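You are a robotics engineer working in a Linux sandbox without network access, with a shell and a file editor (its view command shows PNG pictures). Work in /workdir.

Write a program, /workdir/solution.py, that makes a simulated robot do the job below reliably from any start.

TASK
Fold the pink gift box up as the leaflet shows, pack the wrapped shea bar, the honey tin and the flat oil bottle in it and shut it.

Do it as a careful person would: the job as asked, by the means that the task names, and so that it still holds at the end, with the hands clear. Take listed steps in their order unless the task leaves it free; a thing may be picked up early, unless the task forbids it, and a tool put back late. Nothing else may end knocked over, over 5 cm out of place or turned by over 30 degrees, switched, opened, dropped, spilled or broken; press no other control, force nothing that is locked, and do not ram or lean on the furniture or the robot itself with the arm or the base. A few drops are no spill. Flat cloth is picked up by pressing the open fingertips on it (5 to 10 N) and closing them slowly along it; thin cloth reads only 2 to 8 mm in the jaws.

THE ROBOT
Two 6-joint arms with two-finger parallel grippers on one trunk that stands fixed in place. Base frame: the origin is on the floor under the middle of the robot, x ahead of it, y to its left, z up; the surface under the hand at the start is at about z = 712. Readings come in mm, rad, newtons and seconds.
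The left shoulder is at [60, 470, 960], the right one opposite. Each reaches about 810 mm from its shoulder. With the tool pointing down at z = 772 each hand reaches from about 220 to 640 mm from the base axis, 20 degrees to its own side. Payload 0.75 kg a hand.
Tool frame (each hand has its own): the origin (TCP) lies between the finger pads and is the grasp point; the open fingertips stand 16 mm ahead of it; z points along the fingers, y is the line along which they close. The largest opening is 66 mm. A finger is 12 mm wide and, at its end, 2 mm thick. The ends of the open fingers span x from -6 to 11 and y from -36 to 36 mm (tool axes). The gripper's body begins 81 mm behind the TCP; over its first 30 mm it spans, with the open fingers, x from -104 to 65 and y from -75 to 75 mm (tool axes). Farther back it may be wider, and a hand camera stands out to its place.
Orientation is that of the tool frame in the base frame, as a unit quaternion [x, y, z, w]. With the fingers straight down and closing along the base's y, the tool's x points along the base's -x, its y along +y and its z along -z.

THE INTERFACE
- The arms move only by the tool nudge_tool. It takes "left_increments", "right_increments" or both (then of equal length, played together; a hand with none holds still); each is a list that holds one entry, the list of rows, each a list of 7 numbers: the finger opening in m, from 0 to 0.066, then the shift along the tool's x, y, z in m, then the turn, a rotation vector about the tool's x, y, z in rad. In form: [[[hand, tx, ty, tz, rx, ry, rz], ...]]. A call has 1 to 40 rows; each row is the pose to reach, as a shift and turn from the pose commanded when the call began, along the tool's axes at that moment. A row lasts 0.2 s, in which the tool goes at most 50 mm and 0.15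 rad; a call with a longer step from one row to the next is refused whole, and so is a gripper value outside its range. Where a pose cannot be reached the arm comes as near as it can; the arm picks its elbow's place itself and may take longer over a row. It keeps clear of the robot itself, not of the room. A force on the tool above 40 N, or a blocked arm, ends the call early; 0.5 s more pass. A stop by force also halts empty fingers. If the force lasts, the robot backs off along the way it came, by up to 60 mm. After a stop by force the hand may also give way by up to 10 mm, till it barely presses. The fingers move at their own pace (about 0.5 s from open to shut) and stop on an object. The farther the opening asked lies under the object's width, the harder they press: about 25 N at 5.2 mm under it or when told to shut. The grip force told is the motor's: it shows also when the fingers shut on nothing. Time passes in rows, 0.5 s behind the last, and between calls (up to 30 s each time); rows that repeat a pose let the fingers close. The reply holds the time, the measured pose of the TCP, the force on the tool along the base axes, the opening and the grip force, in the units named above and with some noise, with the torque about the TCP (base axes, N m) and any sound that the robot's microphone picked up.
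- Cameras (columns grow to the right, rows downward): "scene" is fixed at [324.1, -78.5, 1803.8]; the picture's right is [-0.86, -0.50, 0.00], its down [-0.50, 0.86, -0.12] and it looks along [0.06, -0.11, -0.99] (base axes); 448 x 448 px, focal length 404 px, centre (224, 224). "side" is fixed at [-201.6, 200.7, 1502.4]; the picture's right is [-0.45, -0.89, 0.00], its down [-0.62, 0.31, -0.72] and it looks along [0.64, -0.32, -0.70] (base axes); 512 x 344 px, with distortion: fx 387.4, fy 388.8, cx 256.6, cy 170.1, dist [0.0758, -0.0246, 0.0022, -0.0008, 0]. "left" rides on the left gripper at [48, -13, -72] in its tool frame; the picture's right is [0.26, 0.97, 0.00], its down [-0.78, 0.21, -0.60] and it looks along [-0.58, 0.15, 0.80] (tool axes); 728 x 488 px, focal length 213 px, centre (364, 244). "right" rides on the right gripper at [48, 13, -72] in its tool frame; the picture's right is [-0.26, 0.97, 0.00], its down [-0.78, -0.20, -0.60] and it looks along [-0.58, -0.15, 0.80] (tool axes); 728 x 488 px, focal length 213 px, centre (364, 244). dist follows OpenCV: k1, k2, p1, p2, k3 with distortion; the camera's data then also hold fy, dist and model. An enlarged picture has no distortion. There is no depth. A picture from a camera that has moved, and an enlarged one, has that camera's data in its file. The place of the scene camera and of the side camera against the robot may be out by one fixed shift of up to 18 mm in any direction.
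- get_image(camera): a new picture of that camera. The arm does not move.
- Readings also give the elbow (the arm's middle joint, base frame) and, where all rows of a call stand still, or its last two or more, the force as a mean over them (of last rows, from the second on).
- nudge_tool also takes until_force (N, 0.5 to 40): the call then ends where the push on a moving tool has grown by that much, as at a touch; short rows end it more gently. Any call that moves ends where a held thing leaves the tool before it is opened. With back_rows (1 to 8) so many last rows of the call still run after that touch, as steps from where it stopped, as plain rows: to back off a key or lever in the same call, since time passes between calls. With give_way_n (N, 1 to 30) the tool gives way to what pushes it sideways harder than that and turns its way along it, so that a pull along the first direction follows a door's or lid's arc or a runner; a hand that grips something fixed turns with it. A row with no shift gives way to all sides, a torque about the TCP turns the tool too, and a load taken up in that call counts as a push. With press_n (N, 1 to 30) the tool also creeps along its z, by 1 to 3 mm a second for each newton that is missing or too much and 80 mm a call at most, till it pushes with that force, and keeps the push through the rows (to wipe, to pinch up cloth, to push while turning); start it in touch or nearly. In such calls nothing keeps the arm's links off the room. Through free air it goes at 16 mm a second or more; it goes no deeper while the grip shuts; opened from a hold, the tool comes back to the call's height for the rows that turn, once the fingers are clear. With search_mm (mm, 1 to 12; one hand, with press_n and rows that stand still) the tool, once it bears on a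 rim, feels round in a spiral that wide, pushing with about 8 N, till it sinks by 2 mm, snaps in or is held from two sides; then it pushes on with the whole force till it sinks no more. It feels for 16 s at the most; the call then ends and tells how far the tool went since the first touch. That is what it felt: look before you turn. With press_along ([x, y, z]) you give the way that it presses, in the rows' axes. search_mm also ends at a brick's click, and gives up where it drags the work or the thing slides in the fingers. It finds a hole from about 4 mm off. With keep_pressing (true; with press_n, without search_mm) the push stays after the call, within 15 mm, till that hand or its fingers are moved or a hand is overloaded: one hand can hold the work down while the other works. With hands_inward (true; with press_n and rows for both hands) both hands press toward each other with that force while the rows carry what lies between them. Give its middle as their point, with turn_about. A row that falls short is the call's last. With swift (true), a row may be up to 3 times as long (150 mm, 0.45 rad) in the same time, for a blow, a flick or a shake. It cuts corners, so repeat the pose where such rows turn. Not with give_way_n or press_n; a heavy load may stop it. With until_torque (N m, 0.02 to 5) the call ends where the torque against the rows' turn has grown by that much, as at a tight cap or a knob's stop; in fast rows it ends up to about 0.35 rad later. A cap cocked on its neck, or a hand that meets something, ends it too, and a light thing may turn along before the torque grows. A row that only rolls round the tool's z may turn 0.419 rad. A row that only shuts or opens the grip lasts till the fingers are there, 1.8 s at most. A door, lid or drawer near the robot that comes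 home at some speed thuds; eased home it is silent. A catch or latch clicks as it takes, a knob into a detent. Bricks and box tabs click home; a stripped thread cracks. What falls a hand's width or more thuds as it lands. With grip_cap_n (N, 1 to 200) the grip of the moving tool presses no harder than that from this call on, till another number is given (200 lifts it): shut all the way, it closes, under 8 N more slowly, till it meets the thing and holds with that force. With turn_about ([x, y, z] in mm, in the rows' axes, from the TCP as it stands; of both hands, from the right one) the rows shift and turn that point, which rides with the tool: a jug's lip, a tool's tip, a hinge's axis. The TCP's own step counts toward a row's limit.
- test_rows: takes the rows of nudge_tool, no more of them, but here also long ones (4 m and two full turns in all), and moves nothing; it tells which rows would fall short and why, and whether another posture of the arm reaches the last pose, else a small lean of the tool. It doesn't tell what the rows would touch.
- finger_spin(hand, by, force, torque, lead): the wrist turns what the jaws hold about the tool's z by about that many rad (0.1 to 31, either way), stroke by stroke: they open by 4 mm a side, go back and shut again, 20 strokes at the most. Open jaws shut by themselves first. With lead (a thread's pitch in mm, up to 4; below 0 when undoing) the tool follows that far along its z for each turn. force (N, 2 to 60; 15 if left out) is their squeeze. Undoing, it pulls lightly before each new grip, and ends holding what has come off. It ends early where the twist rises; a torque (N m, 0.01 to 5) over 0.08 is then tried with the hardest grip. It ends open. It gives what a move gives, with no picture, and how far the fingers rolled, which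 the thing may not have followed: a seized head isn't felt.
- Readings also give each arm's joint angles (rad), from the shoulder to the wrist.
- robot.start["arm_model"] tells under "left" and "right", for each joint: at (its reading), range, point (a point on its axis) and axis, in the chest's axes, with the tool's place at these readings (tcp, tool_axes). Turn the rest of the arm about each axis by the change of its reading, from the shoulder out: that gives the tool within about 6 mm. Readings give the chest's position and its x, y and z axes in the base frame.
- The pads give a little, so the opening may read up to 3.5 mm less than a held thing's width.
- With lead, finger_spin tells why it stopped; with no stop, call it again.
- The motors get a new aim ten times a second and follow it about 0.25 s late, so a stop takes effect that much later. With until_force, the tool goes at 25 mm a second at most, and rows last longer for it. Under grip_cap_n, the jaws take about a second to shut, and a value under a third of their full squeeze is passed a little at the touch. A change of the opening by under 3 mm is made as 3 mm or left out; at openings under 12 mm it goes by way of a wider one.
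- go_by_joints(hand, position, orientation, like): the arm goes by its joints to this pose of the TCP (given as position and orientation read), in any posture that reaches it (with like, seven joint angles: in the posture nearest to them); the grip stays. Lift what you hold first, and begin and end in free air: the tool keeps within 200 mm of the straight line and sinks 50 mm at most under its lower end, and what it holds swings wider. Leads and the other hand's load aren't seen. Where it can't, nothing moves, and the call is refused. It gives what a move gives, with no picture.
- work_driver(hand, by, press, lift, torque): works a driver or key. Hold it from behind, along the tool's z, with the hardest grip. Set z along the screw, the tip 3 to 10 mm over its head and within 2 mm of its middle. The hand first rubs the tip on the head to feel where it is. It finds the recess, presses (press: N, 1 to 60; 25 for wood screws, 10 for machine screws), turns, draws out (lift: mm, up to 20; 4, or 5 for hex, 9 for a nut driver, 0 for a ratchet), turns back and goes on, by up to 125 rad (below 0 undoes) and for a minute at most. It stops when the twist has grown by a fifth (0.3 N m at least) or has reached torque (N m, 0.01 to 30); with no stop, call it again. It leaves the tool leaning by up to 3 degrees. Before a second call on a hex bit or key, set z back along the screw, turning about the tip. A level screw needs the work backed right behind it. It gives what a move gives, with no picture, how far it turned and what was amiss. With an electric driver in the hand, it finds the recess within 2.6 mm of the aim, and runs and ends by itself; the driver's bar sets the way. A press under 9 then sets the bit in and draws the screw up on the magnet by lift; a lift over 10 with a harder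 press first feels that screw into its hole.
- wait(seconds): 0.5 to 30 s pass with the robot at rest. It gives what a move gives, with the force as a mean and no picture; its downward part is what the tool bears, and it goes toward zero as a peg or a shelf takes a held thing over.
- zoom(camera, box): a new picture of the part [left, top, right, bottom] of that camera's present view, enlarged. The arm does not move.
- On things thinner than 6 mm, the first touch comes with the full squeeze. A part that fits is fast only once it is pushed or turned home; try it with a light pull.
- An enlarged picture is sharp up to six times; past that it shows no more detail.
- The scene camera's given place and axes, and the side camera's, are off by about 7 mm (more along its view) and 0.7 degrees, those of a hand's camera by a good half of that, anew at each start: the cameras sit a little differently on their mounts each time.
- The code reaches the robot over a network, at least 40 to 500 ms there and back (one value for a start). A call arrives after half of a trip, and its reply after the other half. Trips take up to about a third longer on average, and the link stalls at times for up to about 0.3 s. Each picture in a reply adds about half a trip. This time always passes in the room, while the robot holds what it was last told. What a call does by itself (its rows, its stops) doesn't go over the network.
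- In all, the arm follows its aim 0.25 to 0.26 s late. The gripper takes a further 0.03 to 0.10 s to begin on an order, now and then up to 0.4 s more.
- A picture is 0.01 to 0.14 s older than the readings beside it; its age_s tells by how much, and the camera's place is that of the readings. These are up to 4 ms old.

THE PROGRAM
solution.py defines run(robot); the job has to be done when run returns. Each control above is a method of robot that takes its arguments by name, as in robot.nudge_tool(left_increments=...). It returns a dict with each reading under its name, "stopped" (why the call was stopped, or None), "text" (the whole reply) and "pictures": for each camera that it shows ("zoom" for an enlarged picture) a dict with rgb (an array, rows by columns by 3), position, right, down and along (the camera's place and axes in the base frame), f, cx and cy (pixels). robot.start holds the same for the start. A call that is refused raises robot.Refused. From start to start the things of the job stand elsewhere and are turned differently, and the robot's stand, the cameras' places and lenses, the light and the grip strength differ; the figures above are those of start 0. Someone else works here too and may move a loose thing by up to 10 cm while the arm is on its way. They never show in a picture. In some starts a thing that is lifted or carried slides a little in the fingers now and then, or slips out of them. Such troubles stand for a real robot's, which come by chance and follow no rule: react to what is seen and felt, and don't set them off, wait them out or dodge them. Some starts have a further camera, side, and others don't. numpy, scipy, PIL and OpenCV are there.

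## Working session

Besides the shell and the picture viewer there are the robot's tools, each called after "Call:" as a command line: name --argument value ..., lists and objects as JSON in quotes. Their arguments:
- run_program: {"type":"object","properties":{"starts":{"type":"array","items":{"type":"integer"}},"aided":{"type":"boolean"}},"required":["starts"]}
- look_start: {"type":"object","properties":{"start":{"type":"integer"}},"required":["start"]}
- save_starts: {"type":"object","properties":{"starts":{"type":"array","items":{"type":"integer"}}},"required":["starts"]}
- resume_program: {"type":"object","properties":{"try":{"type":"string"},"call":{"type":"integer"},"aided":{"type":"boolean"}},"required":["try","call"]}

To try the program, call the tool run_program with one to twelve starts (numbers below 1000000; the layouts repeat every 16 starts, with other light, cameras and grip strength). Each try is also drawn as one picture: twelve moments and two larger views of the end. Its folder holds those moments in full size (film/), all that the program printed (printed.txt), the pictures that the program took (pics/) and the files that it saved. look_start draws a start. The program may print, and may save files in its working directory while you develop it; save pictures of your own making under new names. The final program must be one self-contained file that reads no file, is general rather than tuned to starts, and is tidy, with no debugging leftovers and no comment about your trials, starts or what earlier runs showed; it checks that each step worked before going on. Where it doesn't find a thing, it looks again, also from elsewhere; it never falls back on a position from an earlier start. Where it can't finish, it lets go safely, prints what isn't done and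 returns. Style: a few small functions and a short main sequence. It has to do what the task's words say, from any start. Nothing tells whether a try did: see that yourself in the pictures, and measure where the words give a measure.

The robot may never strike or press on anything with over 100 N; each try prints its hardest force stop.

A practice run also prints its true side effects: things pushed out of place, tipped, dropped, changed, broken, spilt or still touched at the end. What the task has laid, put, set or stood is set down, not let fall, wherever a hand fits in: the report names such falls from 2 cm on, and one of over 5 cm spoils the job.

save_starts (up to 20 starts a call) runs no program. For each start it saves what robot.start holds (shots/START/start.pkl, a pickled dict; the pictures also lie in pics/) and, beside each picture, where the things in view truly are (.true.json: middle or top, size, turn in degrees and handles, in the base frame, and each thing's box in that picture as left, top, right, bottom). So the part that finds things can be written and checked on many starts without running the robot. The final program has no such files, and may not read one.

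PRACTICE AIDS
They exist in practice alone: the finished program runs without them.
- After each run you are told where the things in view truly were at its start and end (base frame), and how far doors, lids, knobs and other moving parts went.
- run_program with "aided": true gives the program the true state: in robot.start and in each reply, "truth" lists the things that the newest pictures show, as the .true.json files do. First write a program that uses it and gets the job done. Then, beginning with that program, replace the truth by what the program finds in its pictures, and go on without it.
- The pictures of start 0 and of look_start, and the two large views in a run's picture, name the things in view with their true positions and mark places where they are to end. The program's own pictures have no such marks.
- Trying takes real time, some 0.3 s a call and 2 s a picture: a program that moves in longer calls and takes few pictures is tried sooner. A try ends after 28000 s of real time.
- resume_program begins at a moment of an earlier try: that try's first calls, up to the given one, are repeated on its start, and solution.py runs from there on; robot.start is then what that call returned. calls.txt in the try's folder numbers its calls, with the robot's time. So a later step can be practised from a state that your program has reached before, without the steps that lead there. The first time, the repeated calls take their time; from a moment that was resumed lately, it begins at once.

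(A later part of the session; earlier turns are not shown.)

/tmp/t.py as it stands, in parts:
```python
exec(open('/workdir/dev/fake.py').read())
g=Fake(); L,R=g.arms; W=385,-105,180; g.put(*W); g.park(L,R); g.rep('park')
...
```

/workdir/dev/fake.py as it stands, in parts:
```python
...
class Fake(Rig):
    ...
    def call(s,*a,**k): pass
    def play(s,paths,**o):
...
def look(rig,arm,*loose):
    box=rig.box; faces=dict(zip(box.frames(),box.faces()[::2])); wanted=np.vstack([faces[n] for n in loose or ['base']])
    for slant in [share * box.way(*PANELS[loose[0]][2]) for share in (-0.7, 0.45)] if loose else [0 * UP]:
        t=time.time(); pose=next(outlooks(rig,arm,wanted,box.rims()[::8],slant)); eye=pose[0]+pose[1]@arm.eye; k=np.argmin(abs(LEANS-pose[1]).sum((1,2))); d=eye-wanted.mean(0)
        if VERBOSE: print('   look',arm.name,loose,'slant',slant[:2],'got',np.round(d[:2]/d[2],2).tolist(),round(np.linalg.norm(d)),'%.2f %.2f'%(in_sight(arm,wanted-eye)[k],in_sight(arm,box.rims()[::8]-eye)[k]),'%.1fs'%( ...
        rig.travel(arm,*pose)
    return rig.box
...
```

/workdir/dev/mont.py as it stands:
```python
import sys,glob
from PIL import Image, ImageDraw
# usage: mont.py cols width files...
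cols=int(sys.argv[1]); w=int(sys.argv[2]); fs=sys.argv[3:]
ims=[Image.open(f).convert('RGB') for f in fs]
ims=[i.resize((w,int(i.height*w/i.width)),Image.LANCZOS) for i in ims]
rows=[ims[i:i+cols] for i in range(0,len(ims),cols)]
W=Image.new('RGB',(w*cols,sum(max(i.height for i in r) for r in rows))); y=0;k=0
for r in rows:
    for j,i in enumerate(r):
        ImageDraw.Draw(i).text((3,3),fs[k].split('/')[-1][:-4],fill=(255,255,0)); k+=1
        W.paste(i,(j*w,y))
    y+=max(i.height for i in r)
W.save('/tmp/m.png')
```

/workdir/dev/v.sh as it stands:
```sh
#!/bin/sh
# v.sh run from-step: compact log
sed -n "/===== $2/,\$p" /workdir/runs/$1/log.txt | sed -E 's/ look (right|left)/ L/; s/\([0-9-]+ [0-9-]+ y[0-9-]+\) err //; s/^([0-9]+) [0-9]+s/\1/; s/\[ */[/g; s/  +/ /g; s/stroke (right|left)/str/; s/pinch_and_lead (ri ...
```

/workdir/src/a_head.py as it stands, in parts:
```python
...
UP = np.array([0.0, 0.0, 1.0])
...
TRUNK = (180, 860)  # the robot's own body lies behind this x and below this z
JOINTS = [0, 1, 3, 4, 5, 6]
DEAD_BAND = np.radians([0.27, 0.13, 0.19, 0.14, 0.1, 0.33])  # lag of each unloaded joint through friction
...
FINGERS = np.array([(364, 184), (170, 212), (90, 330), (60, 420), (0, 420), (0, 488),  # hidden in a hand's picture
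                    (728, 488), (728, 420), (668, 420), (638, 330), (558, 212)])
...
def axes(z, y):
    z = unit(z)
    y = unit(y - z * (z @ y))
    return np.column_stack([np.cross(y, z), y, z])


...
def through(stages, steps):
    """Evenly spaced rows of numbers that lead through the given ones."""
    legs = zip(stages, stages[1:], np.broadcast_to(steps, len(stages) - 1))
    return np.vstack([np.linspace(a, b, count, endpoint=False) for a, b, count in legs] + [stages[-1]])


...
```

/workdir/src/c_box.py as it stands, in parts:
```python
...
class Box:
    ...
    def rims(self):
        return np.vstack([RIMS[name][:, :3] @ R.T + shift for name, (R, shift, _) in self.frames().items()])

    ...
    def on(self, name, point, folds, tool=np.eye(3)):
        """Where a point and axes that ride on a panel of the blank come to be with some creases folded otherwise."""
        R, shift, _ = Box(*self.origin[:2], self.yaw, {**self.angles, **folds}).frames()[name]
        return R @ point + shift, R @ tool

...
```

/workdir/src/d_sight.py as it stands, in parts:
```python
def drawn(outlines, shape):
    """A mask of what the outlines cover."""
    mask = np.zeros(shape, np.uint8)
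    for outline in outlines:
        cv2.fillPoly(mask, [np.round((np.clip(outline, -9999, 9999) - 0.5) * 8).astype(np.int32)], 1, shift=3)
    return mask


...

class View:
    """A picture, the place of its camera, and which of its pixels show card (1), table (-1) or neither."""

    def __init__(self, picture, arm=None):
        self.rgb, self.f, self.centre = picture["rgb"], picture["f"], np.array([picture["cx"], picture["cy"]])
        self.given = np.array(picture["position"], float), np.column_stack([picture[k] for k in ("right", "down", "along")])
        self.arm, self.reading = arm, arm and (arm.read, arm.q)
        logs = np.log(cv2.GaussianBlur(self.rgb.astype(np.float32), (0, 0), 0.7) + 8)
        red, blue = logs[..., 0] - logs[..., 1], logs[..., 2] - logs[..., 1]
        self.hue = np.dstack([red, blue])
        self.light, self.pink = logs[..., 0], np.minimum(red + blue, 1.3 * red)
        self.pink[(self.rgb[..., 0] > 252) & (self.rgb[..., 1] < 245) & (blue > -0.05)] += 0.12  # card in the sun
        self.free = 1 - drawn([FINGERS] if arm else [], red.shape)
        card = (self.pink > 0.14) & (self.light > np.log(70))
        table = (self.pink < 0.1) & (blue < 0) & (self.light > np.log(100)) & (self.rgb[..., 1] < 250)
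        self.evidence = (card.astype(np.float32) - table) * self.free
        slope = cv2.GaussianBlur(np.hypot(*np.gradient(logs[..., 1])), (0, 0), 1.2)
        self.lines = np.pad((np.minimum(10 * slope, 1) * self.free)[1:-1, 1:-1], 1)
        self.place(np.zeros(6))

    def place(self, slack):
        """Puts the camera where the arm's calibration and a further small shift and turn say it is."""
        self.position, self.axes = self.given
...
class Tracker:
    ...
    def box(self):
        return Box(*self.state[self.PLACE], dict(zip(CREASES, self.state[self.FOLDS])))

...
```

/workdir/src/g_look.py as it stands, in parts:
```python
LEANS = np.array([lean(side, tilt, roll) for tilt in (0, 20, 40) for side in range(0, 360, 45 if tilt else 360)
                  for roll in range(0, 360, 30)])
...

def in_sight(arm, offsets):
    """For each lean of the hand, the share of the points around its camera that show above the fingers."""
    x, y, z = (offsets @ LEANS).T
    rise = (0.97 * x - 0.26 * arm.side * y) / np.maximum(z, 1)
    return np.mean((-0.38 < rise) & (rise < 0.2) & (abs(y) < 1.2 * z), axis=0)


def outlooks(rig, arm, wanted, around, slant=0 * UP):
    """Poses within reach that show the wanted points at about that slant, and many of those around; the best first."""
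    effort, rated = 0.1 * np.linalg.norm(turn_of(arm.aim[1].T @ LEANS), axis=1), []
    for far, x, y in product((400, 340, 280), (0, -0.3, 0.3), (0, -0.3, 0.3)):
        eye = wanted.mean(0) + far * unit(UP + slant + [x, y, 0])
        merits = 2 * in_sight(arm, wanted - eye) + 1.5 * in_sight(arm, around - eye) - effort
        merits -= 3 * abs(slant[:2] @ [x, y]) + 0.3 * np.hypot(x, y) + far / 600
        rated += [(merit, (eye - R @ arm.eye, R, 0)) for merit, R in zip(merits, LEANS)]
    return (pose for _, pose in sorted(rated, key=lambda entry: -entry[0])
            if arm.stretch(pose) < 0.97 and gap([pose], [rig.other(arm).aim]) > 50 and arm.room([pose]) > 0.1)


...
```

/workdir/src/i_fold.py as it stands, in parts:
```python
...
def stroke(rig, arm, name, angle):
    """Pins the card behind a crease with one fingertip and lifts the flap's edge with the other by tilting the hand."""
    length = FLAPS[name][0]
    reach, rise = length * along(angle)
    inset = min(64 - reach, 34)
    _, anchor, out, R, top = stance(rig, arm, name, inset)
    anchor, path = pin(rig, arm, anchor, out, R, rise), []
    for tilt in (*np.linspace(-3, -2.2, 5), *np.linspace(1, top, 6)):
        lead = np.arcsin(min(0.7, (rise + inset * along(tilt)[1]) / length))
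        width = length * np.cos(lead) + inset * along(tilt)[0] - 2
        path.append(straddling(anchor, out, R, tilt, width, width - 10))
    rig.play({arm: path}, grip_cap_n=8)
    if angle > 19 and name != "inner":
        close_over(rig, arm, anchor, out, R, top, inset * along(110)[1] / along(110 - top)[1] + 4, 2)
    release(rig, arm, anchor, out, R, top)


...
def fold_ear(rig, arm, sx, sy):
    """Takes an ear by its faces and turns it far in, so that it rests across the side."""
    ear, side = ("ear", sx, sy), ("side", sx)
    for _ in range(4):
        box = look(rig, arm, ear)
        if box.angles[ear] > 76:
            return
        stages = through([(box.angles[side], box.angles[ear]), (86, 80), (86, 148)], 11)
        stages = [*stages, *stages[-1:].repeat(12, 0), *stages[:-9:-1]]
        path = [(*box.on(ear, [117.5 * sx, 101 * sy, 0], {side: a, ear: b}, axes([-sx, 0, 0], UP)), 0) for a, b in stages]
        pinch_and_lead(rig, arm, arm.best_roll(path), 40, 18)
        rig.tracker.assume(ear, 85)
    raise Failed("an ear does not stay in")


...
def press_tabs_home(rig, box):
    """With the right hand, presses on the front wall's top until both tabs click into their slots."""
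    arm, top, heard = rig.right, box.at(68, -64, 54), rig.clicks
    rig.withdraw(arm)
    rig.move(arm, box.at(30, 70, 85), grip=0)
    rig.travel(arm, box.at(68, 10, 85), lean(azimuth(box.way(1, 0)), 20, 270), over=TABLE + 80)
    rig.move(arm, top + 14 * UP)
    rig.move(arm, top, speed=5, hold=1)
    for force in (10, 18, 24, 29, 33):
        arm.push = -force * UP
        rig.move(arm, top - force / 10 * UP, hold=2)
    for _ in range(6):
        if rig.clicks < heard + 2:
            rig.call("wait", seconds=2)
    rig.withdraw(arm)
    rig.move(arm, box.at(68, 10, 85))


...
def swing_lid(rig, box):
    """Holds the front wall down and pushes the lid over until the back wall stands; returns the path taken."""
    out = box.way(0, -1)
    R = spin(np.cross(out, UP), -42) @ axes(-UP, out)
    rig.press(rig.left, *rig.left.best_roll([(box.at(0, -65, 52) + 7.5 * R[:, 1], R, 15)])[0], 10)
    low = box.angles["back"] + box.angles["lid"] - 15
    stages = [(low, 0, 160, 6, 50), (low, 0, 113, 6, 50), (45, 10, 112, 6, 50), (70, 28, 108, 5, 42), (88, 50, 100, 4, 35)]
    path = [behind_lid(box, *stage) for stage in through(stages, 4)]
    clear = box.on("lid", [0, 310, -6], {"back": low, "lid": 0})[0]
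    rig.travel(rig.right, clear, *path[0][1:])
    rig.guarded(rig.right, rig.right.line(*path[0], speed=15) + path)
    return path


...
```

View /tmp/m.png

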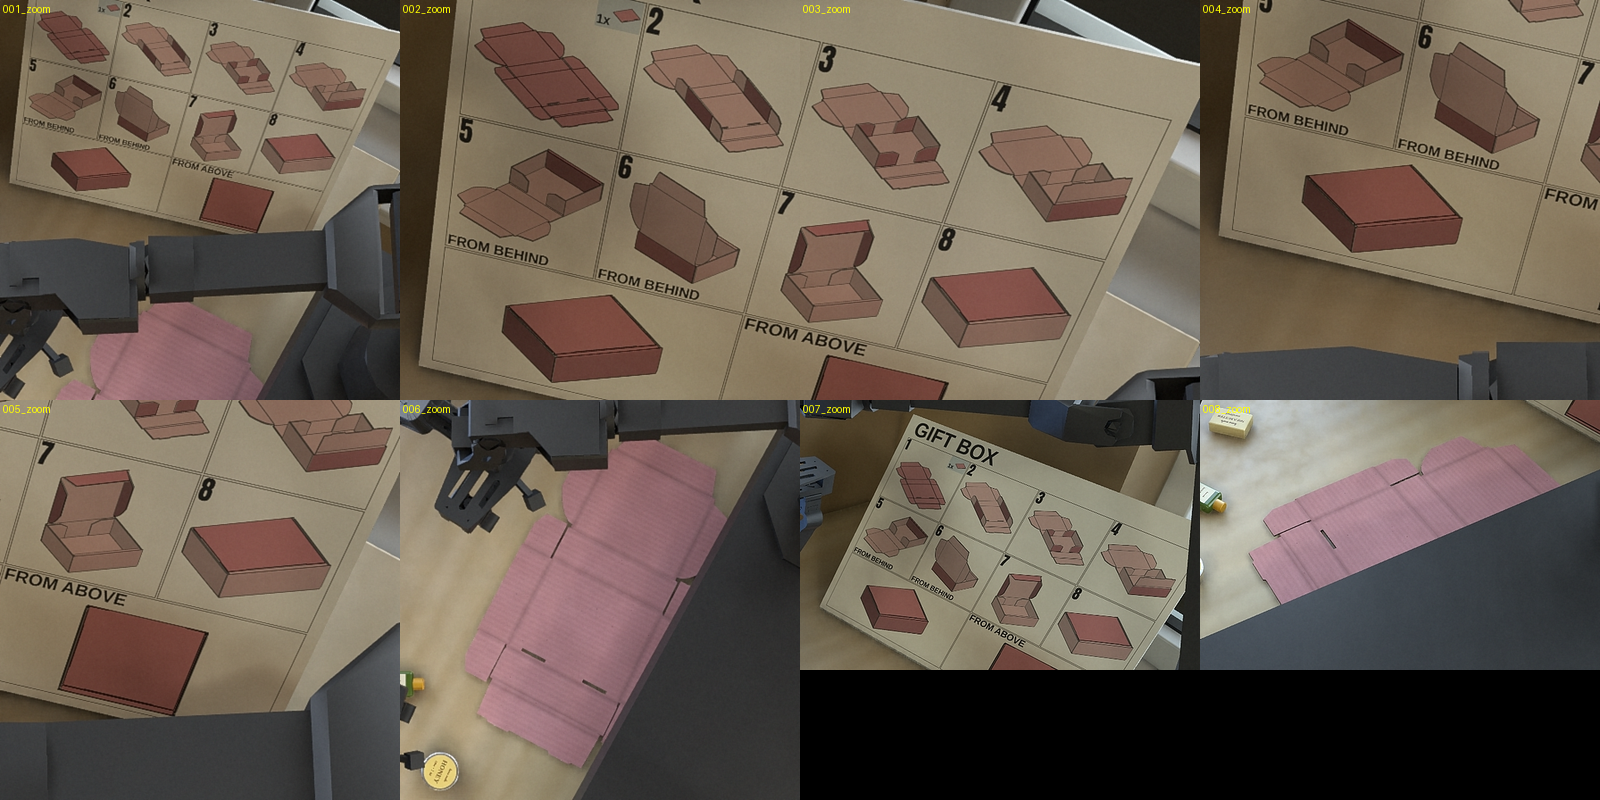

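```bash
cd /workdir && python3 - <<'E'
import sys; sys.path.insert(0,'dev'); from ed import *
sub('src/a_head.py','JOINTS =','DECK = (192, 800)  # its deck hides what lies behind this x and below this z\nJOINTS =')
sub('src/d_sight.py','''class View:''','''def past_deck(eye, rays):
    """Whether rays from a camera go down clear of the robot's deck."""
    return rays[..., 0] * (eye[2] - DECK[1]) > np.minimum(rays[..., 2], 0) * (eye[0] - DECK[0])


class View:''')
sub('src/d_sight.py','''        self.free = 1 - drawn([FINGERS] if arm else [], red.shape)
''','''        self.place(np.zeros(6))
        rays = np.dstack([*np.indices(red.shape)[::-1] - self.centre[:, None, None], np.full(red.shape, self.f)])
        self.free = (1 - drawn([FINGERS] if arm else [], red.shape)) * past_deck(self.position, rays @ self.axes.T)
''')
sub('src/d_sight.py','''[1:-1, 1:-1], 1)
        self.place(np.zeros(6))
''','''[1:-1, 1:-1], 1)
''')
cut('src/g_look.py','def in_sight','def outlooks','''def in_sight(arm, eye, points):
    """For each lean of the hand, the share of the points that show above the fingers."""
    x, y, z = ((points - eye) @ LEANS).T
    rise = (0.97 * x - 0.26 * arm.side * y) / np.maximum(z, 1)
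    return np.mean((-0.38 < rise) & (rise < 0.2) & (abs(y) < 1.2 * z) & past_deck(eye, points - eye)[:, None], axis=0)


''')
sub('src/g_look.py','2 * in_sight(arm, wanted - eye) + 1.5 * in_sight(arm, around - eye)','2 * in_sight(arm, eye, wanted) + 1.5 * in_sight(arm, eye, around)')
sub('dev/fake.py','in_sight(arm,wanted-eye)[k],in_sight(arm,box.rims()[::8]-eye)[k]','in_sight(arm,eye,wanted)[k],in_sight(arm,eye,box.rims()[::8])[k]')
sub('src/i_fold.py','rig.play({arm: path}, grip_cap_n=8)','rig.play({arm: path}, grip_cap_n=10.5)')
sub('src/i_fold.py','''        if box.angles[ear] > 76:
            return
        stages = through([(box.angles[side], box.angles[ear]), (86, 80), (86, 148)], 11)
''','''        if box.angles[ear] > 70:
            return
        stages = through([(90, box.angles[ear]), (88, 70), (86, 132)], 11)
''')
sub('src/i_fold.py','''        path = [(*box.on(ear, [117.5 * sx, 101 * sy, 0], {side: a, ear: b}, axes([-sx, 0, 0], UP)), 0) for a, b in stages]
''','''        tool = axes([-sx, -0.2 * sy, 0], UP)
        path = [(*box.on(ear, [117.5 * sx, 99 * sy, 0], {side: a, ear: b}, tool), 0) for a, b in stages]
''')
sub('src/i_fold.py','''    for _ in range(6):
        if rig.clicks < heard + 2:
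            rig.call("wait", seconds=2)
''','''    for _ in range(6):
        if rig.clicks < heard + 2:
            rig.call("wait", seconds=2)
    rig.call("wait", seconds=8)
''')
sub('src/i_fold.py','[(low, 0, 160, 6, 50), (low, 0, 113, 6, 50), (45, 10, 112, 6, 50),','[(low, 0, 160, 6, 42), (low, 0, 113, 6, 42), (45, 10, 112, 6, 50),')
E
dev/b2.sh "frm=('062_start15',642),step=7,until=9,tries=2"; python3 /tmp/t.py 362 -24 180 2>&1 | tail -20
```

```text
park             gap  137 {'left': (0.21, 'lo', 5, [260.0, 400.0, 1000.0], 'travel'), 'right': (0.21, 'lo', 5, [260.0, -400.0, 1000.0], 'travel')}
ears             gap   53 {'right': (0.1, 'hi', 5, [407.0, -266.0, 1018.0], 'travel'), 'left': (0.03, 'hi', 1, [428.0, 23.0, 746.0], 'pinch_and_lead')}
inner            gap  144 {'left': (0.09, 'hi', 1, [362.0, 103.0, 730.0], 'move')}
inner            gap  141 {'left': (0.08, 'hi', 1, [362.0, 100.0, 730.0], 'move')}
hold             gap  146 {'left': (0.2, 'hi', 1, [362.0, 96.0, 803.0], 'travel'), 'right': (0.22, 'lo', 4, [362.0, -214.0, 715.0], 'move')}
roll             gap   42 {'left': (0.18, 'hi', 1, [416.0, 44.0, 730.0], 'roll_front_in')}
tabs             gap   29 {'right': (0.03, 'trunk', 1, [287.0, 40.0, 791.0], 'move')}
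hold             gap   67 {'right': (0.1, 'trunk', 1, [294.0, -34.0, 803.0], 'travel'), 'left': (0.18, 'hi', 1, [416.0, 44.0, 730.0], 'move')}
('wing', 1)      gap   43 {'right': (0.02, 'trunk', 4, [266.0, -224.0, 767.0], 'travel')}
('wing', -1)     gap   43 {'right': (0.15, 'lo', 4, [423.0, -224.0, 726.0], 'close_over')}
flap             gap   54 {'right': (0.16, 'hi', 5, [401.0, -425.0, 1012.0], 'travel')}
lift             gap   37 {'right': (0.18, 'hi', 4, [256.0, -40.0, 1003.0], 'travel')}
raise            gap   91 {'right': (0.22, 'hi', 4, [395.0, -295.0, 1041.0], 'travel'), 'left': (0.21, 'lo', 5, [260.0, 400.0, 1000.0], 'travel')}
shut             gap   44 {'right': (0.22, 'hi', 4, [395.0, -295.0, 1041.0], 'travel'), 'left': (0.21, 'lo', 5, [260.0, 400.0, 1000.0], 'travel')}
9.38577389717102
```

Call:
resume_program --try "062_start15" --call 642 --aided true

```text
start 15: the program ran to its end; ended at 2367 s after 236 calls; force stops 0; side effects: none; picture: runs/063_start15/film.png
truly, at the start (base frame, mm): pink gift box middle [432.0, -93.0, 713.0], turned 178.0 degrees; wrapped shea bar middle [586.0, 116.0, 722.0], turned -154.0 degrees; pink gift box inside top [432.0, -94.0, 715.0], turned 178.0 degrees; honey tin middle [274.0, 125.0, 722.0], turned -2.0 degrees; flat oil bottle middle [470.0, 131.0, 721.0], turned 162.0 degrees; pink gift box right side middle [321.0, -88.0, 713.0], turned to 0.0 degrees (shut 90.0, open 0.0); pink gift box right front ear middle [325.0, 9.0, 713.0], turned to -0.0 degrees (shut 90.0, open 0.0); pink gift box right back ear middle [317.0, -183.0, 713.0], turned to 0.0 degrees (shut 90.0, open 0.0); pink gift box front wall middle [436.0, 3.0, 713.0], turned to -0.0 degrees (shut 90.0, open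 0.0); pink gift box back wall middle [428.0, -188.0, 713.0], turned to -0.0 degrees (shut 90.0, open 0.0); pink gift box wall top middle [437.0, 30.0, 713.0], turned to -0.0 degrees (shut 90.0, open 0.0); pink gift box inner wall middle [438.0, 57.0, 713.0], turned to 0.0 degrees (shut 90.0, open 0.0); pink gift box right lid wing middle [324.0, -278.0, 713.0], turned to 0.0 degrees (shut 90.0, open 0.0); pink gift box left side middle [542.0, -97.0, 713.0], turned to 0.0 degrees (shut 90.0, open 0.0); blue dish middle [396.0, 270.0, 719.0], turned 0.0 degrees; pink gift box lid middle [424.0, -279.0, 713.0], turned to -0.0 degrees (shut 90.0, open 0.0)
truly, at the end (base frame, mm): pink gift box middle [370.0, -17.0, 713.0], turned 176.0 degrees; wrapped shea bar middle [330.0, -43.0, 725.0], turned 84.0 degrees; pink gift box inside top [370.0, -19.0, 715.0], turned 176.0 degrees; honey tin middle [375.0, 14.0, 725.0], turned 148.0 degrees; flat oil bottle middle [418.0, -42.0, 724.0], turned 175.0 degrees; beeswax candle middle [296.0, 385.0, 732.0], turned 0.0 degrees; red candle cup middle [296.0, 465.0, 727.0], turned 0.0 degrees; white bowl middle [456.0, 400.0, 744.0], turned 0.0 degrees; pink gift box lid flap middle [365.0, -101.0, 882.0], turned to 89.4 degrees (shut 90.0, open 0.0); blue dish middle [396.0, 270.0, 719.0], turned 0.0 degrees; pink gift box lid middle [364.0, -121.0, 816.0], turned to 41.9 degrees (shut 90.0, open 0.0); pink gift box right lid wing middle [283.0, -97.0, 819.0], turned to 91.5 degrees (shut 90.0, open 0.0); copper spoon middle [296.0, 608.0, 720.0], turned 90.0 degrees; warmer base middle [446.0, 590.0, 722.0], turned -90.0 degrees; pink gift box left lid wing middle [447.0, -108.0, 819.0], turned to 89.2 degrees (shut 90.0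, open 0.0); leaflet middle [553.0, -608.0, 845.0], turned -171.0 degrees
truly, parts that move: pink gift box right side turns from 90 (shut) to 0 (open) degrees: 0 at the start, 0 to 141.3 on the way, 88.7 at the end; pink gift box right front ear turns from 90 (shut) to 0 (open) degrees: -0 at the start, -14.1 to 122.6 on the way, 89.6 at the end; pink gift box right back ear turns from 90 (shut) to 0 (open) degrees: 0 at the start, -14 to 123.2 on the way, 85.7 at the end; pink gift box front wall turns from 90 (shut) to 0 (open) degrees: -0 at the start, -0.3 to 91.6 on the way, 89.5 at the end; pink gift box back wall turns from 90 (shut) to 0 (open) degrees: -0 at the start, -1.6 to 90.5 on the way, 48.2 at the end; pink gift box wall top turns from 90 (shut) to 0 (open) degrees: -0 at the start, -0.3 to 81.8 on the way, 79.4 at the end; pink gift box inner wall turns from 90 (shut) to 0 (open) degrees: 0 at the start, 0 to 124.6 on the way, 99.6 at the end; pink gift box right lid wing turns from 90 (shut) to 0 (open) degrees: 0 at the start, 0 to 164 on the way, 91.5 at the end
```

```bash
cd /workdir && dev/v.sh 063_start15 7 260
```

```text
===== 7 raise_back call 642 1739s real 799s (365 -27 713 y176 t0) LS=89 RS=89 LFE=90 RFE=90 LBE=81 RBE=84 FW=90 WT=80 IW=100 FLAP=90 LW=90 RW=92
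642 L BW [3.5 4.5] -0.7 WT=90/79 IW=89/100 BW=1/0 RFE=77/90; 646 pinch 30 20 ; 652 L BW [0.8 0.8] 0.2 WT=90/79 IW=89/100 BW=18/19 RFE=79/90; 659 swing_lid (366 -28 715 y176 t1) LS=89 RS=89 LFE=91 RFE=91 LBE=81 RBE=85 FW=90 WT=79 IW=100 BW=90 LID=44 FLAP=90 LW=89 RW=92; 678 L BW LID [0.8 4.2] -0.4 WT=91/80 IW=89/100 BW=45/42 LID=13/19 RFE=79/90 LBE=78/85; 
===== 8 pack call 682 1860s real 856s (366 -28 713 y176 t0) LS=89 RS=89 LFE=90 RFE=90 LBE=85 RBE=85 FW=90 WT=80 IW=100 BW=42 LID=19 FLAP=90 LW=89 RW=92
682 find_items tin [538.8 167.2] y-8 s0.75 true [544 176 722] y173 t0 bottle [574. 226.8] y278 s0.68 true [580 237 721] y-83 t0 bar [581.2 108. ] y116 s0.83 true [586 116 722] y-154 t0; 684 L [3.5 4.3] -0.7 WT=91/80 IW=89/100 LBE=78/85; 686 take left bar bar [583.2 119.2] y116 s0.61 true [588 113 722] y-154 t1 w40.6; 691 set_down left bar bar [583.2 119.2] y116 s0.61 true [327 -68 725] y85 t0 w47.6; 701 find_items tin [542.8 169.2] y-8 s0.75 true [544 176 722] y173 t0 bottle [578. 228.5] y278 s0.68 true [580 237 721] y-83 t0 bar [330. -73.2] y-4 s0.75 true [327 -68 725] y85 t0; 703 L [4.7 2.6] -0.4 WT=92/80 IW=89/100 LS=95/89 LBE=78/85; 705 take left bar bar [324.8 -64.5] y-4 s0.76 true [329 -68 725] y86 t0 w39.4; 710 set_down left bar bar [324.8 -64.5] y-4 s0.76 true [331 -53 725] y88 t0 w47.2; 720 find_items tin [540.8 168. ] y-8 s0.75 true [544 176 722] y173 t0 bottle [576. 228.] y278 s0.68 true [580 237 721] y-83 t0 bar [332. -60.] y-2 s0.82 true [331 -53 725] y88 t0; 723 L [2.8 4.4] -0.9 WT=95/80 IW=91/100 LS=95/89 LBE=78/85; 725 take left tin tin [539.5 178.8] y-8 s0.73 true [545 177 722] y173 t0 w49.5; 730 set_down left tin tin [539.5 178.8] y-8 s0.73 true [369 0 725] y149 t0 w57.7; 740 find_items tin [368.8 -7.2] y-8 s0.74 true [369 0 725] y149 t0 bottle [576.8 228.8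] y278 s0.74 true [580 237 721] y-83 t0 bar [332. -60.] y0 s0.79 true [331 -53 725] y88 t0; 743 L [2.7 2.8] -1.3 WT=95/79 IW=91/100 LS=95/89 LBE=78/85; 745 take left bottle bottle [576. 238.8] y278 s0.64 true [581 237 721] y-83 t0 w35.5; 750 set_down left bottle bottle [576. 238.8] y278 s0.64 true [412 -54 724] y176 t0 w43.3; 761 find_items tin [370.8 -8. ] y-8 s0.73 true [369 0 725] y149 t0 bottle [410. -54.] y176 s0.57 true [412 -54 724] y176 t0 bar [334.8 -60.5] y0 s0.80 true [331 -53 725] y88 t0; 768 L [2.8 3.8] -1.1 WT=95/79 IW=91/100 RBE=79/85 LS=95/89 LBE=78/85; 770 take right bar bar [330.8 -51.2] y0 s0.85 true [332 -53 725] y88 t0 w39.4; 775 set_down right bar bar [330.8 -51.2] y0 s0.85 true [325 -57 725] y85 t0 w47.6; 785 find_items tin [370.8 -7.2] y-8 s0.78 true [369 0 725] y149 t0 bottle [410. -54.] y176 s0.57 true [412 -54 724] y176 t0 bar [328.8 -62.5] y-4 s0.80 true [325 -57 725] y85 t0; 
===== 9 shut_lid call 792 2158s real 976s (365 -30 713 y178 t0) LS=89 RS=89 LFE=90 RFE=90 LBE=85 RBE=85 FW=90 WT=79 IW=100 BW=41 LID=18 FLAP=90 LW=89 RW=92
793 L BW LID [1.5 3.7] -0.4 WT=98/79 IW=93/100 BW=43/41 LID=14/18 RBE=78/85 LBE=78/85; 797 swing_lid (365 -31 713 y177 t0) LS=89 RS=89 LFE=90 RFE=90 LBE=85 RBE=85 FW=90 WT=79 IW=100 BW=90 LID=47 FLAP=90 LW=89 RW=92; 
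810 tuck_flap RAISED Stopped('the right hand was held back') (367 -24 713 y176 t0) LS=89 RS=89 LFE=90 RFE=90 LBE=85 RBE=85 FW=90 WT=79 IW=100 BW=90 LID=72 FLAP=97 LW=89 RW=92
Trouble shutting the lid the right hand was held back
 fit 838 False 493/876 in 0.16 ar 0.36 s 4
 fit 838 False 491/872 in 0.16 ar 0.36 s 3
834 L BW LID [-0.8 3.4] 0.6 WT=100/79 BW=50/48 LID=35/40 RBE=78/86 LFE=83/90 LBE=78/86; 842 swing_lid (368 -24 713 y176 t0) LS=89 RS=89 LFE=90 RFE=90 LBE=86 RBE=86 FW=90 WT=79 IW=100 BW=80 LID=60 FLAP=90 LW=89 RW=92; 
854 tuck_flap RAISED Stopped('the right hand was held back') (370 -18 713 y176 t0) LS=89 RS=89 LFE=90 RFE=90 LBE=86 RBE=86 FW=90 WT=79 IW=100 BW=90 LID=72 FLAP=96 LW=89 RW=92
Trouble shutting the lid the right hand was held back
GAVE UP; 
===== end call 878 2366s real 1076s (370 -17 713 y176 t0) LS=89 RS=89 LFE=90 RFE=90 LBE=86 RBE=86 FW=90 WT=79 IW=100 BW=48 LID=42 FLAP=89 LW=89 RW=92
```

View /workdir/runs/063_start15/film.png

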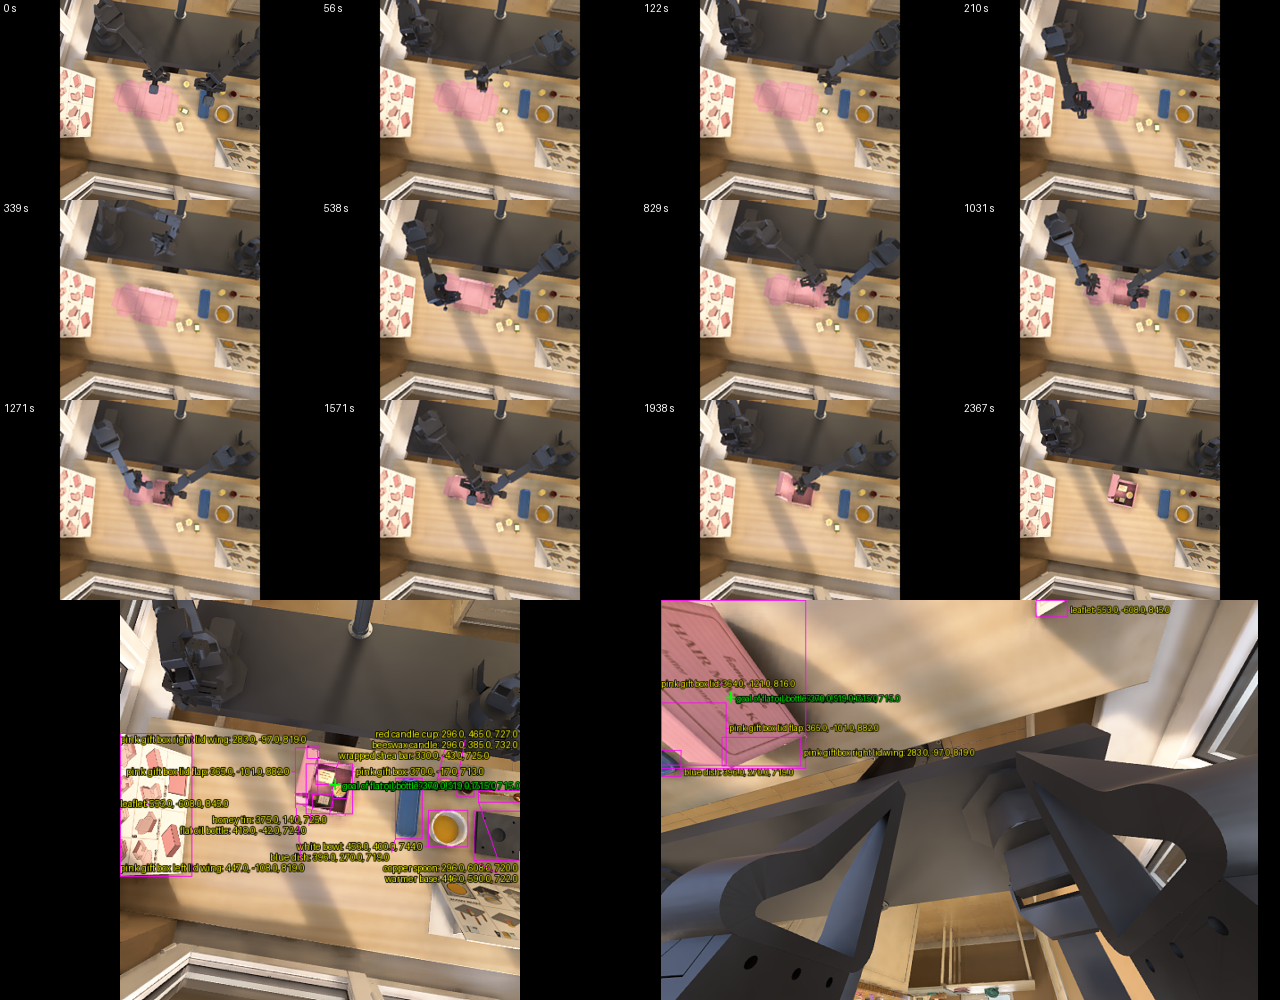

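```bash
cd /workdir && awk '$1>=797 && $1<=826' runs/063_start15/log2.txt | cut -c1-190; echo; grep -n . runs/055_start15/log.txt | cut -c1-200 | tail -30
```

```text
798 L 2182s travel/press [  0.8 -70.   69.9] e [ 0.8  0.5 -2. ] F [0 1 1] w 14.8 0N 
799 L 2184s touch/press [  1.3 -70.4  53. ] e [ 1.3  0.2 -1. ] F [-2  2  2] w 14.8 0N 
800 L 2185s touch/press [  0.8 -70.4  46.1] e [ 0.8  0.2 -0.9] F [-2  3  7] w 15.2 1N (365 -31 713 y177 t0) bottle(412 -55 724 y176 t0)
801 L 2187s press/swing_lid [  0.3 -69.8  45.1] e [ 0.3  0.8 -1. ] F [ 1  2 15] w 16.4 5N LFE=91 RFE=91 tin(369 -1 725 y149 t0)
803 R 2198s travel/swing_lid [  0.4 251.8 157.1] e [ 0.4 -0.8  0.3] F [ 1 -1  0] w 65.9 0N bottle(413 -55 724 y176 t0)
804 R 2200s guarded/swing_lid [  0.  229.5 137.1] e [ 0.  -0.4  0.8] F [-2 -1  0] w 65.9 0N 
805 R 2201s guarded/swing_lid [ -0.6 211.6 120. ] e [-0.6 -0.9 -0.6] F [-1 -1  2] w 65.9 0N 
806 R 2203s guarded/swing_lid [  0.2 189.5 110.9] e [ 0.2 -0.8  0.9] F [-3  0  1] w 65.9 0N LFE=90 RFE=90
807 R 2205s guarded/swing_lid [  0.8 173.9 123.7] e [ 0.8 -0.8  0. ] F [-2 -1  2] w 65.9 0N 
808 R 2206s guarded/swing_lid [  0.2 103.1 152.1] e [ 0.2 -0.2 -1. ] F [-3 -2  0] w 65.9 0N LID=24
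809 R 2208s guarded/swing_lid [  1.4  36.2 143.3] e [1.4 0.4 0.8] F [-3 -2  0] w 65.9 0N LID=31
810 R 2209s guarded/swing_lid [ -1.6   2.7 119.5] e [-1.6  1.   0.2] F [-2 -3  1] w 65.9 0N BW=90 LID=47
797 2209s swing_lid  (365 -31 713 y177 t0) LS=89 RS=89 LFE=90 RFE=90 LBE=85 RBE=85 FW=90 WT=79 IW=100 BW=90 LID=47 FLAP=90 LW=89 RW=92
811 R 2211s tuck_flap/shut_lid [ -1.5  -8.4 105.1] e [-1.5  0.1  1. ] F [-2 -3  2] w 65.9 0N LID=57
812 L 2213s tuck_flap/shut_lid [  1.  -84.   61.9] e [ 1.   0.  -0.1] F [ 2 -2 -3] w 14.8 0N (365 -30 713 y177 t0) LID=58 tin(369 0 725 y149 t0) bottle(413 -54 724 y176 t0)
813 L 2214s tuck_flap/shut_lid [  2.6 -85.9  77.4] e [ 2.6 -1.9 -2.6] F [ 2 -3 -2] w 0.0 8N bar(325 -56 725 y85 t0)
814 R 2216s tuck_flap/shut_lid [ -1.6 -14.4  95.9] e [-1.6  0.2  1.9] F [-2 -3  2] w 65.9 0N LID=64
815 L 2218s tuck_flap/shut_lid [  0.3 -64.1  82.8] e [ 0.3 -1.6 -0.4] F [-3  2  0] w 0.0 7N 
816 L 2219s tuck_flap/shut_lid [  0.8 -61.   80.1] e [ 0.8 -2.5 -1.1] F [-2  2  1] w 0.0 7N 
817 L 2221s tuck_flap/shut_lid [ -1.  -57.1  78.9] e [-1. -3. -1.] F [-2  3  1] w 0.0 7N FLAP=97
818 L 2222s tuck_flap/shut_lid [  0.5 -56.9  72.4] e [ 0.5 -0.9 -1. ] F [0 0 2] w 0.0 8N LID=68 FLAP=99
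818 R 2222s tuck_flap/shut_lid [ -1.3 -17.4  89.9] e [-1.3  0.2  2. ] F [-2 -2  2] w 65.9 0N 
819 L 2224s tuck_flap/shut_lid [ -0.2 -59.   65.8] e [-0.2 -1.  -1. ] F [0 0 2] w 0.0 7N LID=71 FLAP=97 bottle(412 -54 724 y176 t0)
819 R 2224s tuck_flap/shut_lid [ -1.3 -19.6  85.1] e [-1.3 -0.2  1.9] F [-2 -3  2] w 65.9 0N 
820 L 2225s tuck_flap/shut_lid [ -0.9 -61.7  59. ] e [-0.9 -2.1 -1.1] F [2 1 1] w 0.0 8N (366 -29 713 y177 t0) LID=72 tin(370 2 725 y148 t0) bottle(413 -53 724 y176 t0) bar(325 -54 725 y84 t
820 R 2225s tuck_flap/shut_lid [ -2.8 -22.5  83.2] e [-2.8 -1.5  4.8] F [-2 -5  7] w 65.9 0N 
821 L 2226s tuck_flap/shut_lid [ -1.7 -63.5  53.7] e [-1.7 -2.7 -1.9] F [1 1 2] w 0.0 7N (366 -28 713 y177 t0) tin(371 3 725 y148 t0) bottle(413 -52 724 y176 t0) bar(326 -53 725 y84 t0)
821 R 2226s tuck_flap/shut_lid [ -3.1 -23.7  83. ] e [-3.1 -1.6  7.9] F [-4 -7 10] w 65.9 0N 
822 L 2228s tuck_flap/shut_lid [  0.7 -99.2  66.7] e [0.7 0.8 0.7] F [ 2 -2 -3] w 0.0 8N (367 -27 713 y176 t0) tin(371 4 725 y148 t0) bottle(414 -51 724 y176 t0) bar(326 -52 725 y84 t0)
823 R 2230s guarded/tuck_flap [ -4.6 -26.9  83.2] e [-4.6 -3.7 13. ] F [-4 -7 13] w 65.9 0N (367 -24 713 y176 t0) tin(372 7 725 y147 t0) bottle(414 -49 724 y175 t0) bar(327 -49 725 y84 t0)
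810 tuck_flap  RAISED Stopped('the right hand was held back') (367 -24 713 y176 t0) LS=89 RS=89 LFE=90 RFE=90 LBE=85 RBE=85 FW=90 WT=79 IW=100 BW=90 LID=72 FLAP=97 LW=89 RW=92
824 L 2231s let_go/attempt [  0.3 -99.8  73.6] e [-0.6 -0.4  3.9] F [ 2 -2 -3] w 14.0 0N (368 -24 713 y176 t0) FLAP=96
825 L 2234s let_go/attempt [  -0.3 -111.5  103.2] e [-1.1 -2.   2.4] F [ 2 -2 -2] w 65.5 0N 
826 R 2235s let_go/attempt [ -4.6 -27.4  83.3] e [ 0.2  0.  -2.9] F [1 0 4] w 65.9 0N bottle(415 -49 724 y175 t0)

1:400 L 992s [  1.3 -80.6  62.8] e [1.  0.4 0.8] t-41.9/-42.0 F [ 3 -3 -2] w 15.2 0N (351 -26 713 y178 t0) FW=89 LID=56 
2:401 L 994s [ -0.5 -80.9  80.1] e [-0.9  0.2  0.1] t-41.7/-42.0 F [ 2 -2 -4] w 0.0 25N  
3:402 R 995s [ -1.  -11.6  95.9] e [-0.1 -0.9  1.6] t0.0/0.0 F [-2 -3  3] w 65.5 0N (351 -25 713 y178 t0) LID=63 
4:403 L 997s [ -1.2 -60.3  82.5] e [-1.2 -1.6 -1. ] t-41.5/-42.0 F [-2  4  1] w 0.0 25N LID=64 FLAP=93 
5:404 L 999s [ -2.3 -57.1  80.2] e [-2.2 -2.5 -1.3] t-41.5/-42.0 F [-3  5  2] w 0.0 25N FLAP=101 
6:405 L 1000s [ -2.3 -53.5  78.6] e [-2.1 -3.3 -1.6] t-41.4/-42.0 F [-2  3  2] w 0.0 24N FLAP=108 
7:406 look side (351 -25 713 y178 t0) LS=89 RS=89 LFE=90 RFE=90 LBE=86 RBE=85 FW=89 WT=86 IW=93 BW=90 LID=64 FLAP=108 LW=87 RW=93
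8:407 L 1002s [ -1.1 -54.9  72.4] e [-1.  -0.8 -1.3] t-42.0/-42.0 F [1 0 0] w 0.0 24N (351 -27 713 y178 t0) LID=68 FLAP=110 
9:407 R 1002s [ -1.2 -15.9  89.4] e [-0.4 -0.3  1.3] t0.0/0.0 F [-3 -5  3] w 65.5 0N  
10:408 L 1004s [ -0.8 -57.6  65.6] e [-0.7 -1.5 -1.5] t-41.9/-42.0 F [1 0 1] w 0.0 25N LID=71 FLAP=106 
11:408 R 1004s [ -1.4 -17.8  84.8] e [-0.7 -0.3  1.5] t0.0/0.0 F [-3 -3  2] w 65.5 0N  
12:409 L 1005s [  0.2 -58.6  59.5] e [ 0.2 -0.9 -0.8] t-42.1/-42.0 F [1 0 2] w 0.0 25N LID=75 FLAP=105 
13:409 R 1005s [ -1.5 -19.7  79.1] e [-0.8 -0.6  0.6] t0.0/0.0 F [-2 -4  4] w 65.5 0N  
14:410 L 1006s [  0.4 -59.9  55.4] e [ 0.4 -0.9 -0.5] t-42.1/-42.0 F [0 0 2] w 0.0 25N LID=77 FLAP=103 
15:410 R 1006s [ -1.8 -20.6  76.1] e [-1.1 -0.6  0.8] t-0.0/0.0 F [-3 -3  2] w 65.5 0N  
16:411 look side (351 -27 713 y178 t0) LS=89 RS=89 LFE=90 RFE=90 LBE=86 RBE=85 FW=89 WT=86 IW=93 BW=90 LID=77 FLAP=102 LW=87 RW=93
17:412 L 1009s [  1.  -96.7  66.9] e [0.3 0.3 0.9] t-42.2/-42.0 F [ 2 -2 -2] w 0.0 25N (351 -26 713 y178 t0) FLAP=98 
18:413 R 1010s [ -1.9 -21.4  71.9] e [-1.2 -1.1  1.6] t-0.0/0.0 F [-2 -2  3] w 65.5 0N LID=80 FLAP=97 
19:414 R 1012s [ -2.  -22.7  65.1] e [-1.3 -1.2  1.4] t-0.0/0.0 F [-3 -2  3] w 65.5 0N LID=84 FLAP=95 LW=88 
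20:415 R 1014s [ -0.9 -23.   58.8] e [-1.2 -1.8  1.8] t0.0/0.0 F [-1 -3  3] w 65.5 0N (352 -25 713 y178 t0) LID=88 FLAP=92 
21:416 R 1015s [ -1.9 -23.   54.2] e [-1.2 -1.5  2.3] t0.0/0.0 F [-2 -3  4] w 65.5 0N (351 -25 713 y178 t0) LID=91 FLAP=90 
22:417 R 1016s [ -1.3 -24.1  51.8] e [-1.6 -2.7  5. ] t0.1/0.0 F [-2 -4  7] w 65.5 0N (352 -25 713 y178 t0) LS=90 LID=92 FLAP=88 
23:419 look side (352 -24 713 y178 t0) LS=90 RS=89 LFE=90 RFE=90 LBE=86 RBE=85 FW=89 WT=86 IW=93 BW=90 LID=92 FLAP=88 LW=88 RW=93
24:420 R 1022s [ -2.3 -10.5  68.4] e [-0.4 -0.4  1.1] t0.0/0.0 F [ 2  3 -3] w 65.5 0N (350 -28 713 y178 t0) BW=87 LID=91 
25:421 R 1024s [ -4.5 -10.1 151. ] e [-2.7  0.1  1. ] t0.1/0.0 F [ 1  0 -2] w 65.5 0N RS=90 
26:423 look side (350 -28 713 y178 t0) LS=90 RS=90 LFE=90 RFE=90 LBE=86 RBE=85 FW=89 WT=86 IW=93 BW=87 LID=91 FLAP=88 LW=88 RW=93
27:== (350 -28 713 y178 t0) LS=90 RS=90 LFE=90 RFE=90 LBE=86 RBE=85 FW=89 WT=86 IW=93 BW=87 LID=91 FLAP=88 LW=88 RW=93
```

```bash
cd /workdir && awk '$1>=686 && $1<=722' runs/063_start15/log2.txt | cut -c1-170; ls runs/063_start15/pics | tr '\n' ' '
```

```text
687 L 1884s travel/take [-202.5 -153.9   56.2] e [-0.1 -4.9 -1.6] F [0 0 2] w 65.9 0N 
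689 L 1886s take/relocate [-202.  -160.3   36.2] e [ 1.4  0.1 -1.6] F [ 2 -1  1] w 52.6 0N 
690 L 1888s guarded/take [-205.1 -158.6   11.9] e [-1.7  1.8  2.1] F [-3  1  1] w 52.6 0N 
691 L 1891s take/relocate [-206.3 -158.1    9.5] e [-2.9  2.3 -0.3] F [ 2 -3  3] w 40.6 12N bar(588 113 722 y-154 t1)
686 1890s take left bar  bar [583.2 119.2] y116 s0.61 true [588 113 722] y-154 t1 w40.6
692 L 1893s set_down/relocate [-203.2 -160.9   28.3] e [ 0.2 -0.4 -1.6] F [ 6 -5 -4] w 40.6 13N bar(585 116 741 y-154 t0)
693 L 1898s travel/set_down [43.7 29.7 68.8] e [ 2.7 -0.4 -1. ] F [ 4 -5 -2] w 40.6 12N bar(327 -47 781 y85 t8)
695 L 1900s guarded/set_down [47.  45.4 50.3] e [ 6.  -3.2 -4.5] F [-3  4  0] w 40.6 12N bar(323 -62 762 y85 t8)
696 L 1902s guarded/set_down [47.3 46.2 27.4] e [ 6.3 -2.4 -5. ] F [-3  5  2] w 40.6 12N bar(322 -63 739 y85 t7)
697 L 1903s guarded/set_down [44.1 49.5 17. ] e [ 3.1  0.9 -0.4] F [-2  4  2] w 40.6 12N (365 -29 713 y177 t0) LID=18 bar(325 -66 728 y85 t8)
698 L 1905s touch/set_down [43.8 49.8 16.8] e [ 2.8  1.2 -0.5] F [-2  5  1] w 40.6 12N (365 -30 713 y177 t0) bar(325 -67 728 y85 t8)
699 L 1907s touch/set_down [41.8 51.3 11.2] e [0.8 2.7 0.9] F [1 1 5] w 39.4 12N (365 -30 713 y178 t0) BW=41 bar(327 -68 725 y85 t1)
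700 L 1908s set_down/relocate [41.6 52.2 13.3] e [0.6 3.6 2.9] F [ 2 -3 -3] w 47.6 0N bar(327 -68 725 y85 t0)
701 L 1910s set_down/relocate [43.5 48.6 41. ] e [2.5 0.  0.6] F [ 3 -6 -2] w 47.6 0N 
691 1910s set_down left bar  bar [583.2 119.2] y116 s0.61 true [327 -68 725] y85 t0 w47.6
702 L 1916s travel/park [ 145.5 -414.5  285.7] e [ 1.5 -1.2 -2.3] F [ 1 -2  1] w 47.6 0N 
701 1916s find_items   tin [542.8 169.2] y-8 s0.75 true [544 176 722] y173 t0 bottle [578.  228.5] y278 s0.68 true [580 237 721] y-83 t0 bar [330.  -73.2] y-4 s0.75 true 
704 L 1926s travel/view_of [ 47.5 -62.7 342.3] e [-0.2  0.   0.9] F [-2  5 -2] w 0.0 1N 
703 1926s look left (369 -27 y178) err [4.7 2.6] -0.4 WT=92/80 IW=89/100 LS=95/89 LBE=78/85
706 L 1933s travel/take [37.9 49.  55.8] e [0.  0.5 0.7] F [0 0 1] w 65.9 0N 
708 L 1936s take/relocate [43.2 40.3 36.1] e [-0.3  0.4  1. ] F [ 3 -7 -3] w 53.8 0N 
709 L 1938s guarded/take [42.6 42.   8.1] e [-0.9  2.1  1. ] F [0 1 1] w 53.8 0N 
710 L 1940s take/relocate [42.1 43.1  8. ] e [-1.3  3.2  0.9] F [0 0 3] w 39.4 12N bar(329 -68 725 y86 t0)
705 1940s take left bar  bar [324.8 -64.5] y-4 s0.76 true [329 -68 725] y86 t0 w39.4
711 L 1942s set_down/relocate [43.2 39.  26.9] e [-0.3 -0.9 -0.2] F [ 3 -6 -3] w 39.4 12N bar(328 -64 744 y86 t1)
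712 L 1944s travel/set_down [39.4 27.5 67.9] e [-1.6 -1.5 -1.8] F [ 4 -7 -2] w 39.4 12N bar(332 -53 785 y88 t1)
714 L 1946s guarded/set_down [39.6 28.6 51.1] e [-1.4 -3.2 -3.6] F [0 2 2] w 39.4 12N bar(332 -54 768 y88 t1)
715 L 1948s guarded/set_down [40.3 28.6 29.3] e [-0.7 -3.2 -2.8] F [0 1 0] w 39.4 12N bar(331 -54 747 y88 t1)
716 L 1950s guarded/set_down [40.3 28.3 13.9] e [-0.7 -3.5 -3.2] F [-2  4  1] w 39.4 12N bar(331 -53 731 y88 t1)
717 L 1951s touch/set_down [40.3 28.4 13.7] e [-0.7 -3.4 -3.4] F [-1  3  2] w 39.4 12N 
718 L 1952s touch/set_down [40.9 28.1  8. ] e [-0.1 -3.7 -2.1] F [-3  5  6] w 39.4 12N bar(331 -53 725 y88 t0)
719 L 1954s set_down/relocate [38.7 31.9 11.9] e [-2.3  0.1  1.9] F [ 0  0 -2] w 47.2 0N 
720 L 1956s set_down/relocate [39.7 30.9 40.4] e [-1.3 -0.9  0.3] F [ 3 -4 -4] w 47.2 0N 
710 1955s set_down left bar  bar [324.8 -64.5] y-4 s0.76 true [331 -53 725] y88 t0 w47.2
722 L 1969s travel/park [ 127.2 -423.4  287.9] e [ 0.  -0.9 -0.1] F [ 1 -1  1] w 47.2 0N 
720 1968s find_items   tin [540.8 168. ] y-8 s0.75 true [544 176 722] y173 t0 bottle [576. 228.] y278 s0.68 true [580 237 721] y-83 t0 bar [332. -60.] y-2 s0.82 true [331
704_right.json 704_right.png 707_right.json 707_right.png 709_right.json 709_right.png 718_right.json 718_right.png 720_right.json 720_right.png 744_right.json 744_right.png 746_right.json 746_right.png 748_zoom.json 748_zoom.png 750_left.json 750_left.png 752_left.json 752_left.png 758_left.json 758_left.png 767_zoom.json 767_zoom.png 769_left.json 769_left.png 771_left.json 771_left.png 778_left.json 778_left.png 788_zoom.json 788_zoom.png 790_left.json 790_left.png 792_left.json 792_left.png 798_left.json 798_left.png 808_zoom.json 808_zoom.png 810_left.json 810_left.png 813_left.json 813_left.png 820_left.json 820_left.png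 830_zoom.json 830_zoom.png 832_left.json 832_left.png 834_left.json 834_left.png 836_left.json 836_left.png 838_right.json 838_right.png 844_right.json 844_right.png 854_zoom.json 854_zoom.png 857_left.json 857_left.png 859_left.json 859_left.png 862_right.json 862_right.png 864_right.json 864_right.png 903_right.json 903_right.png 906_right.json 906_right.png 908_right.json 908_right.png 910_right.json 910_right.png 
```

```bash
cd /workdir/runs/063_start15/pics && python3 /workdir/dev/mont.py 3 620 752_left.png 758_left.png 778_left.png 798_left.png 820_left.png 830_zoom.png
```

```text
(no output)
```

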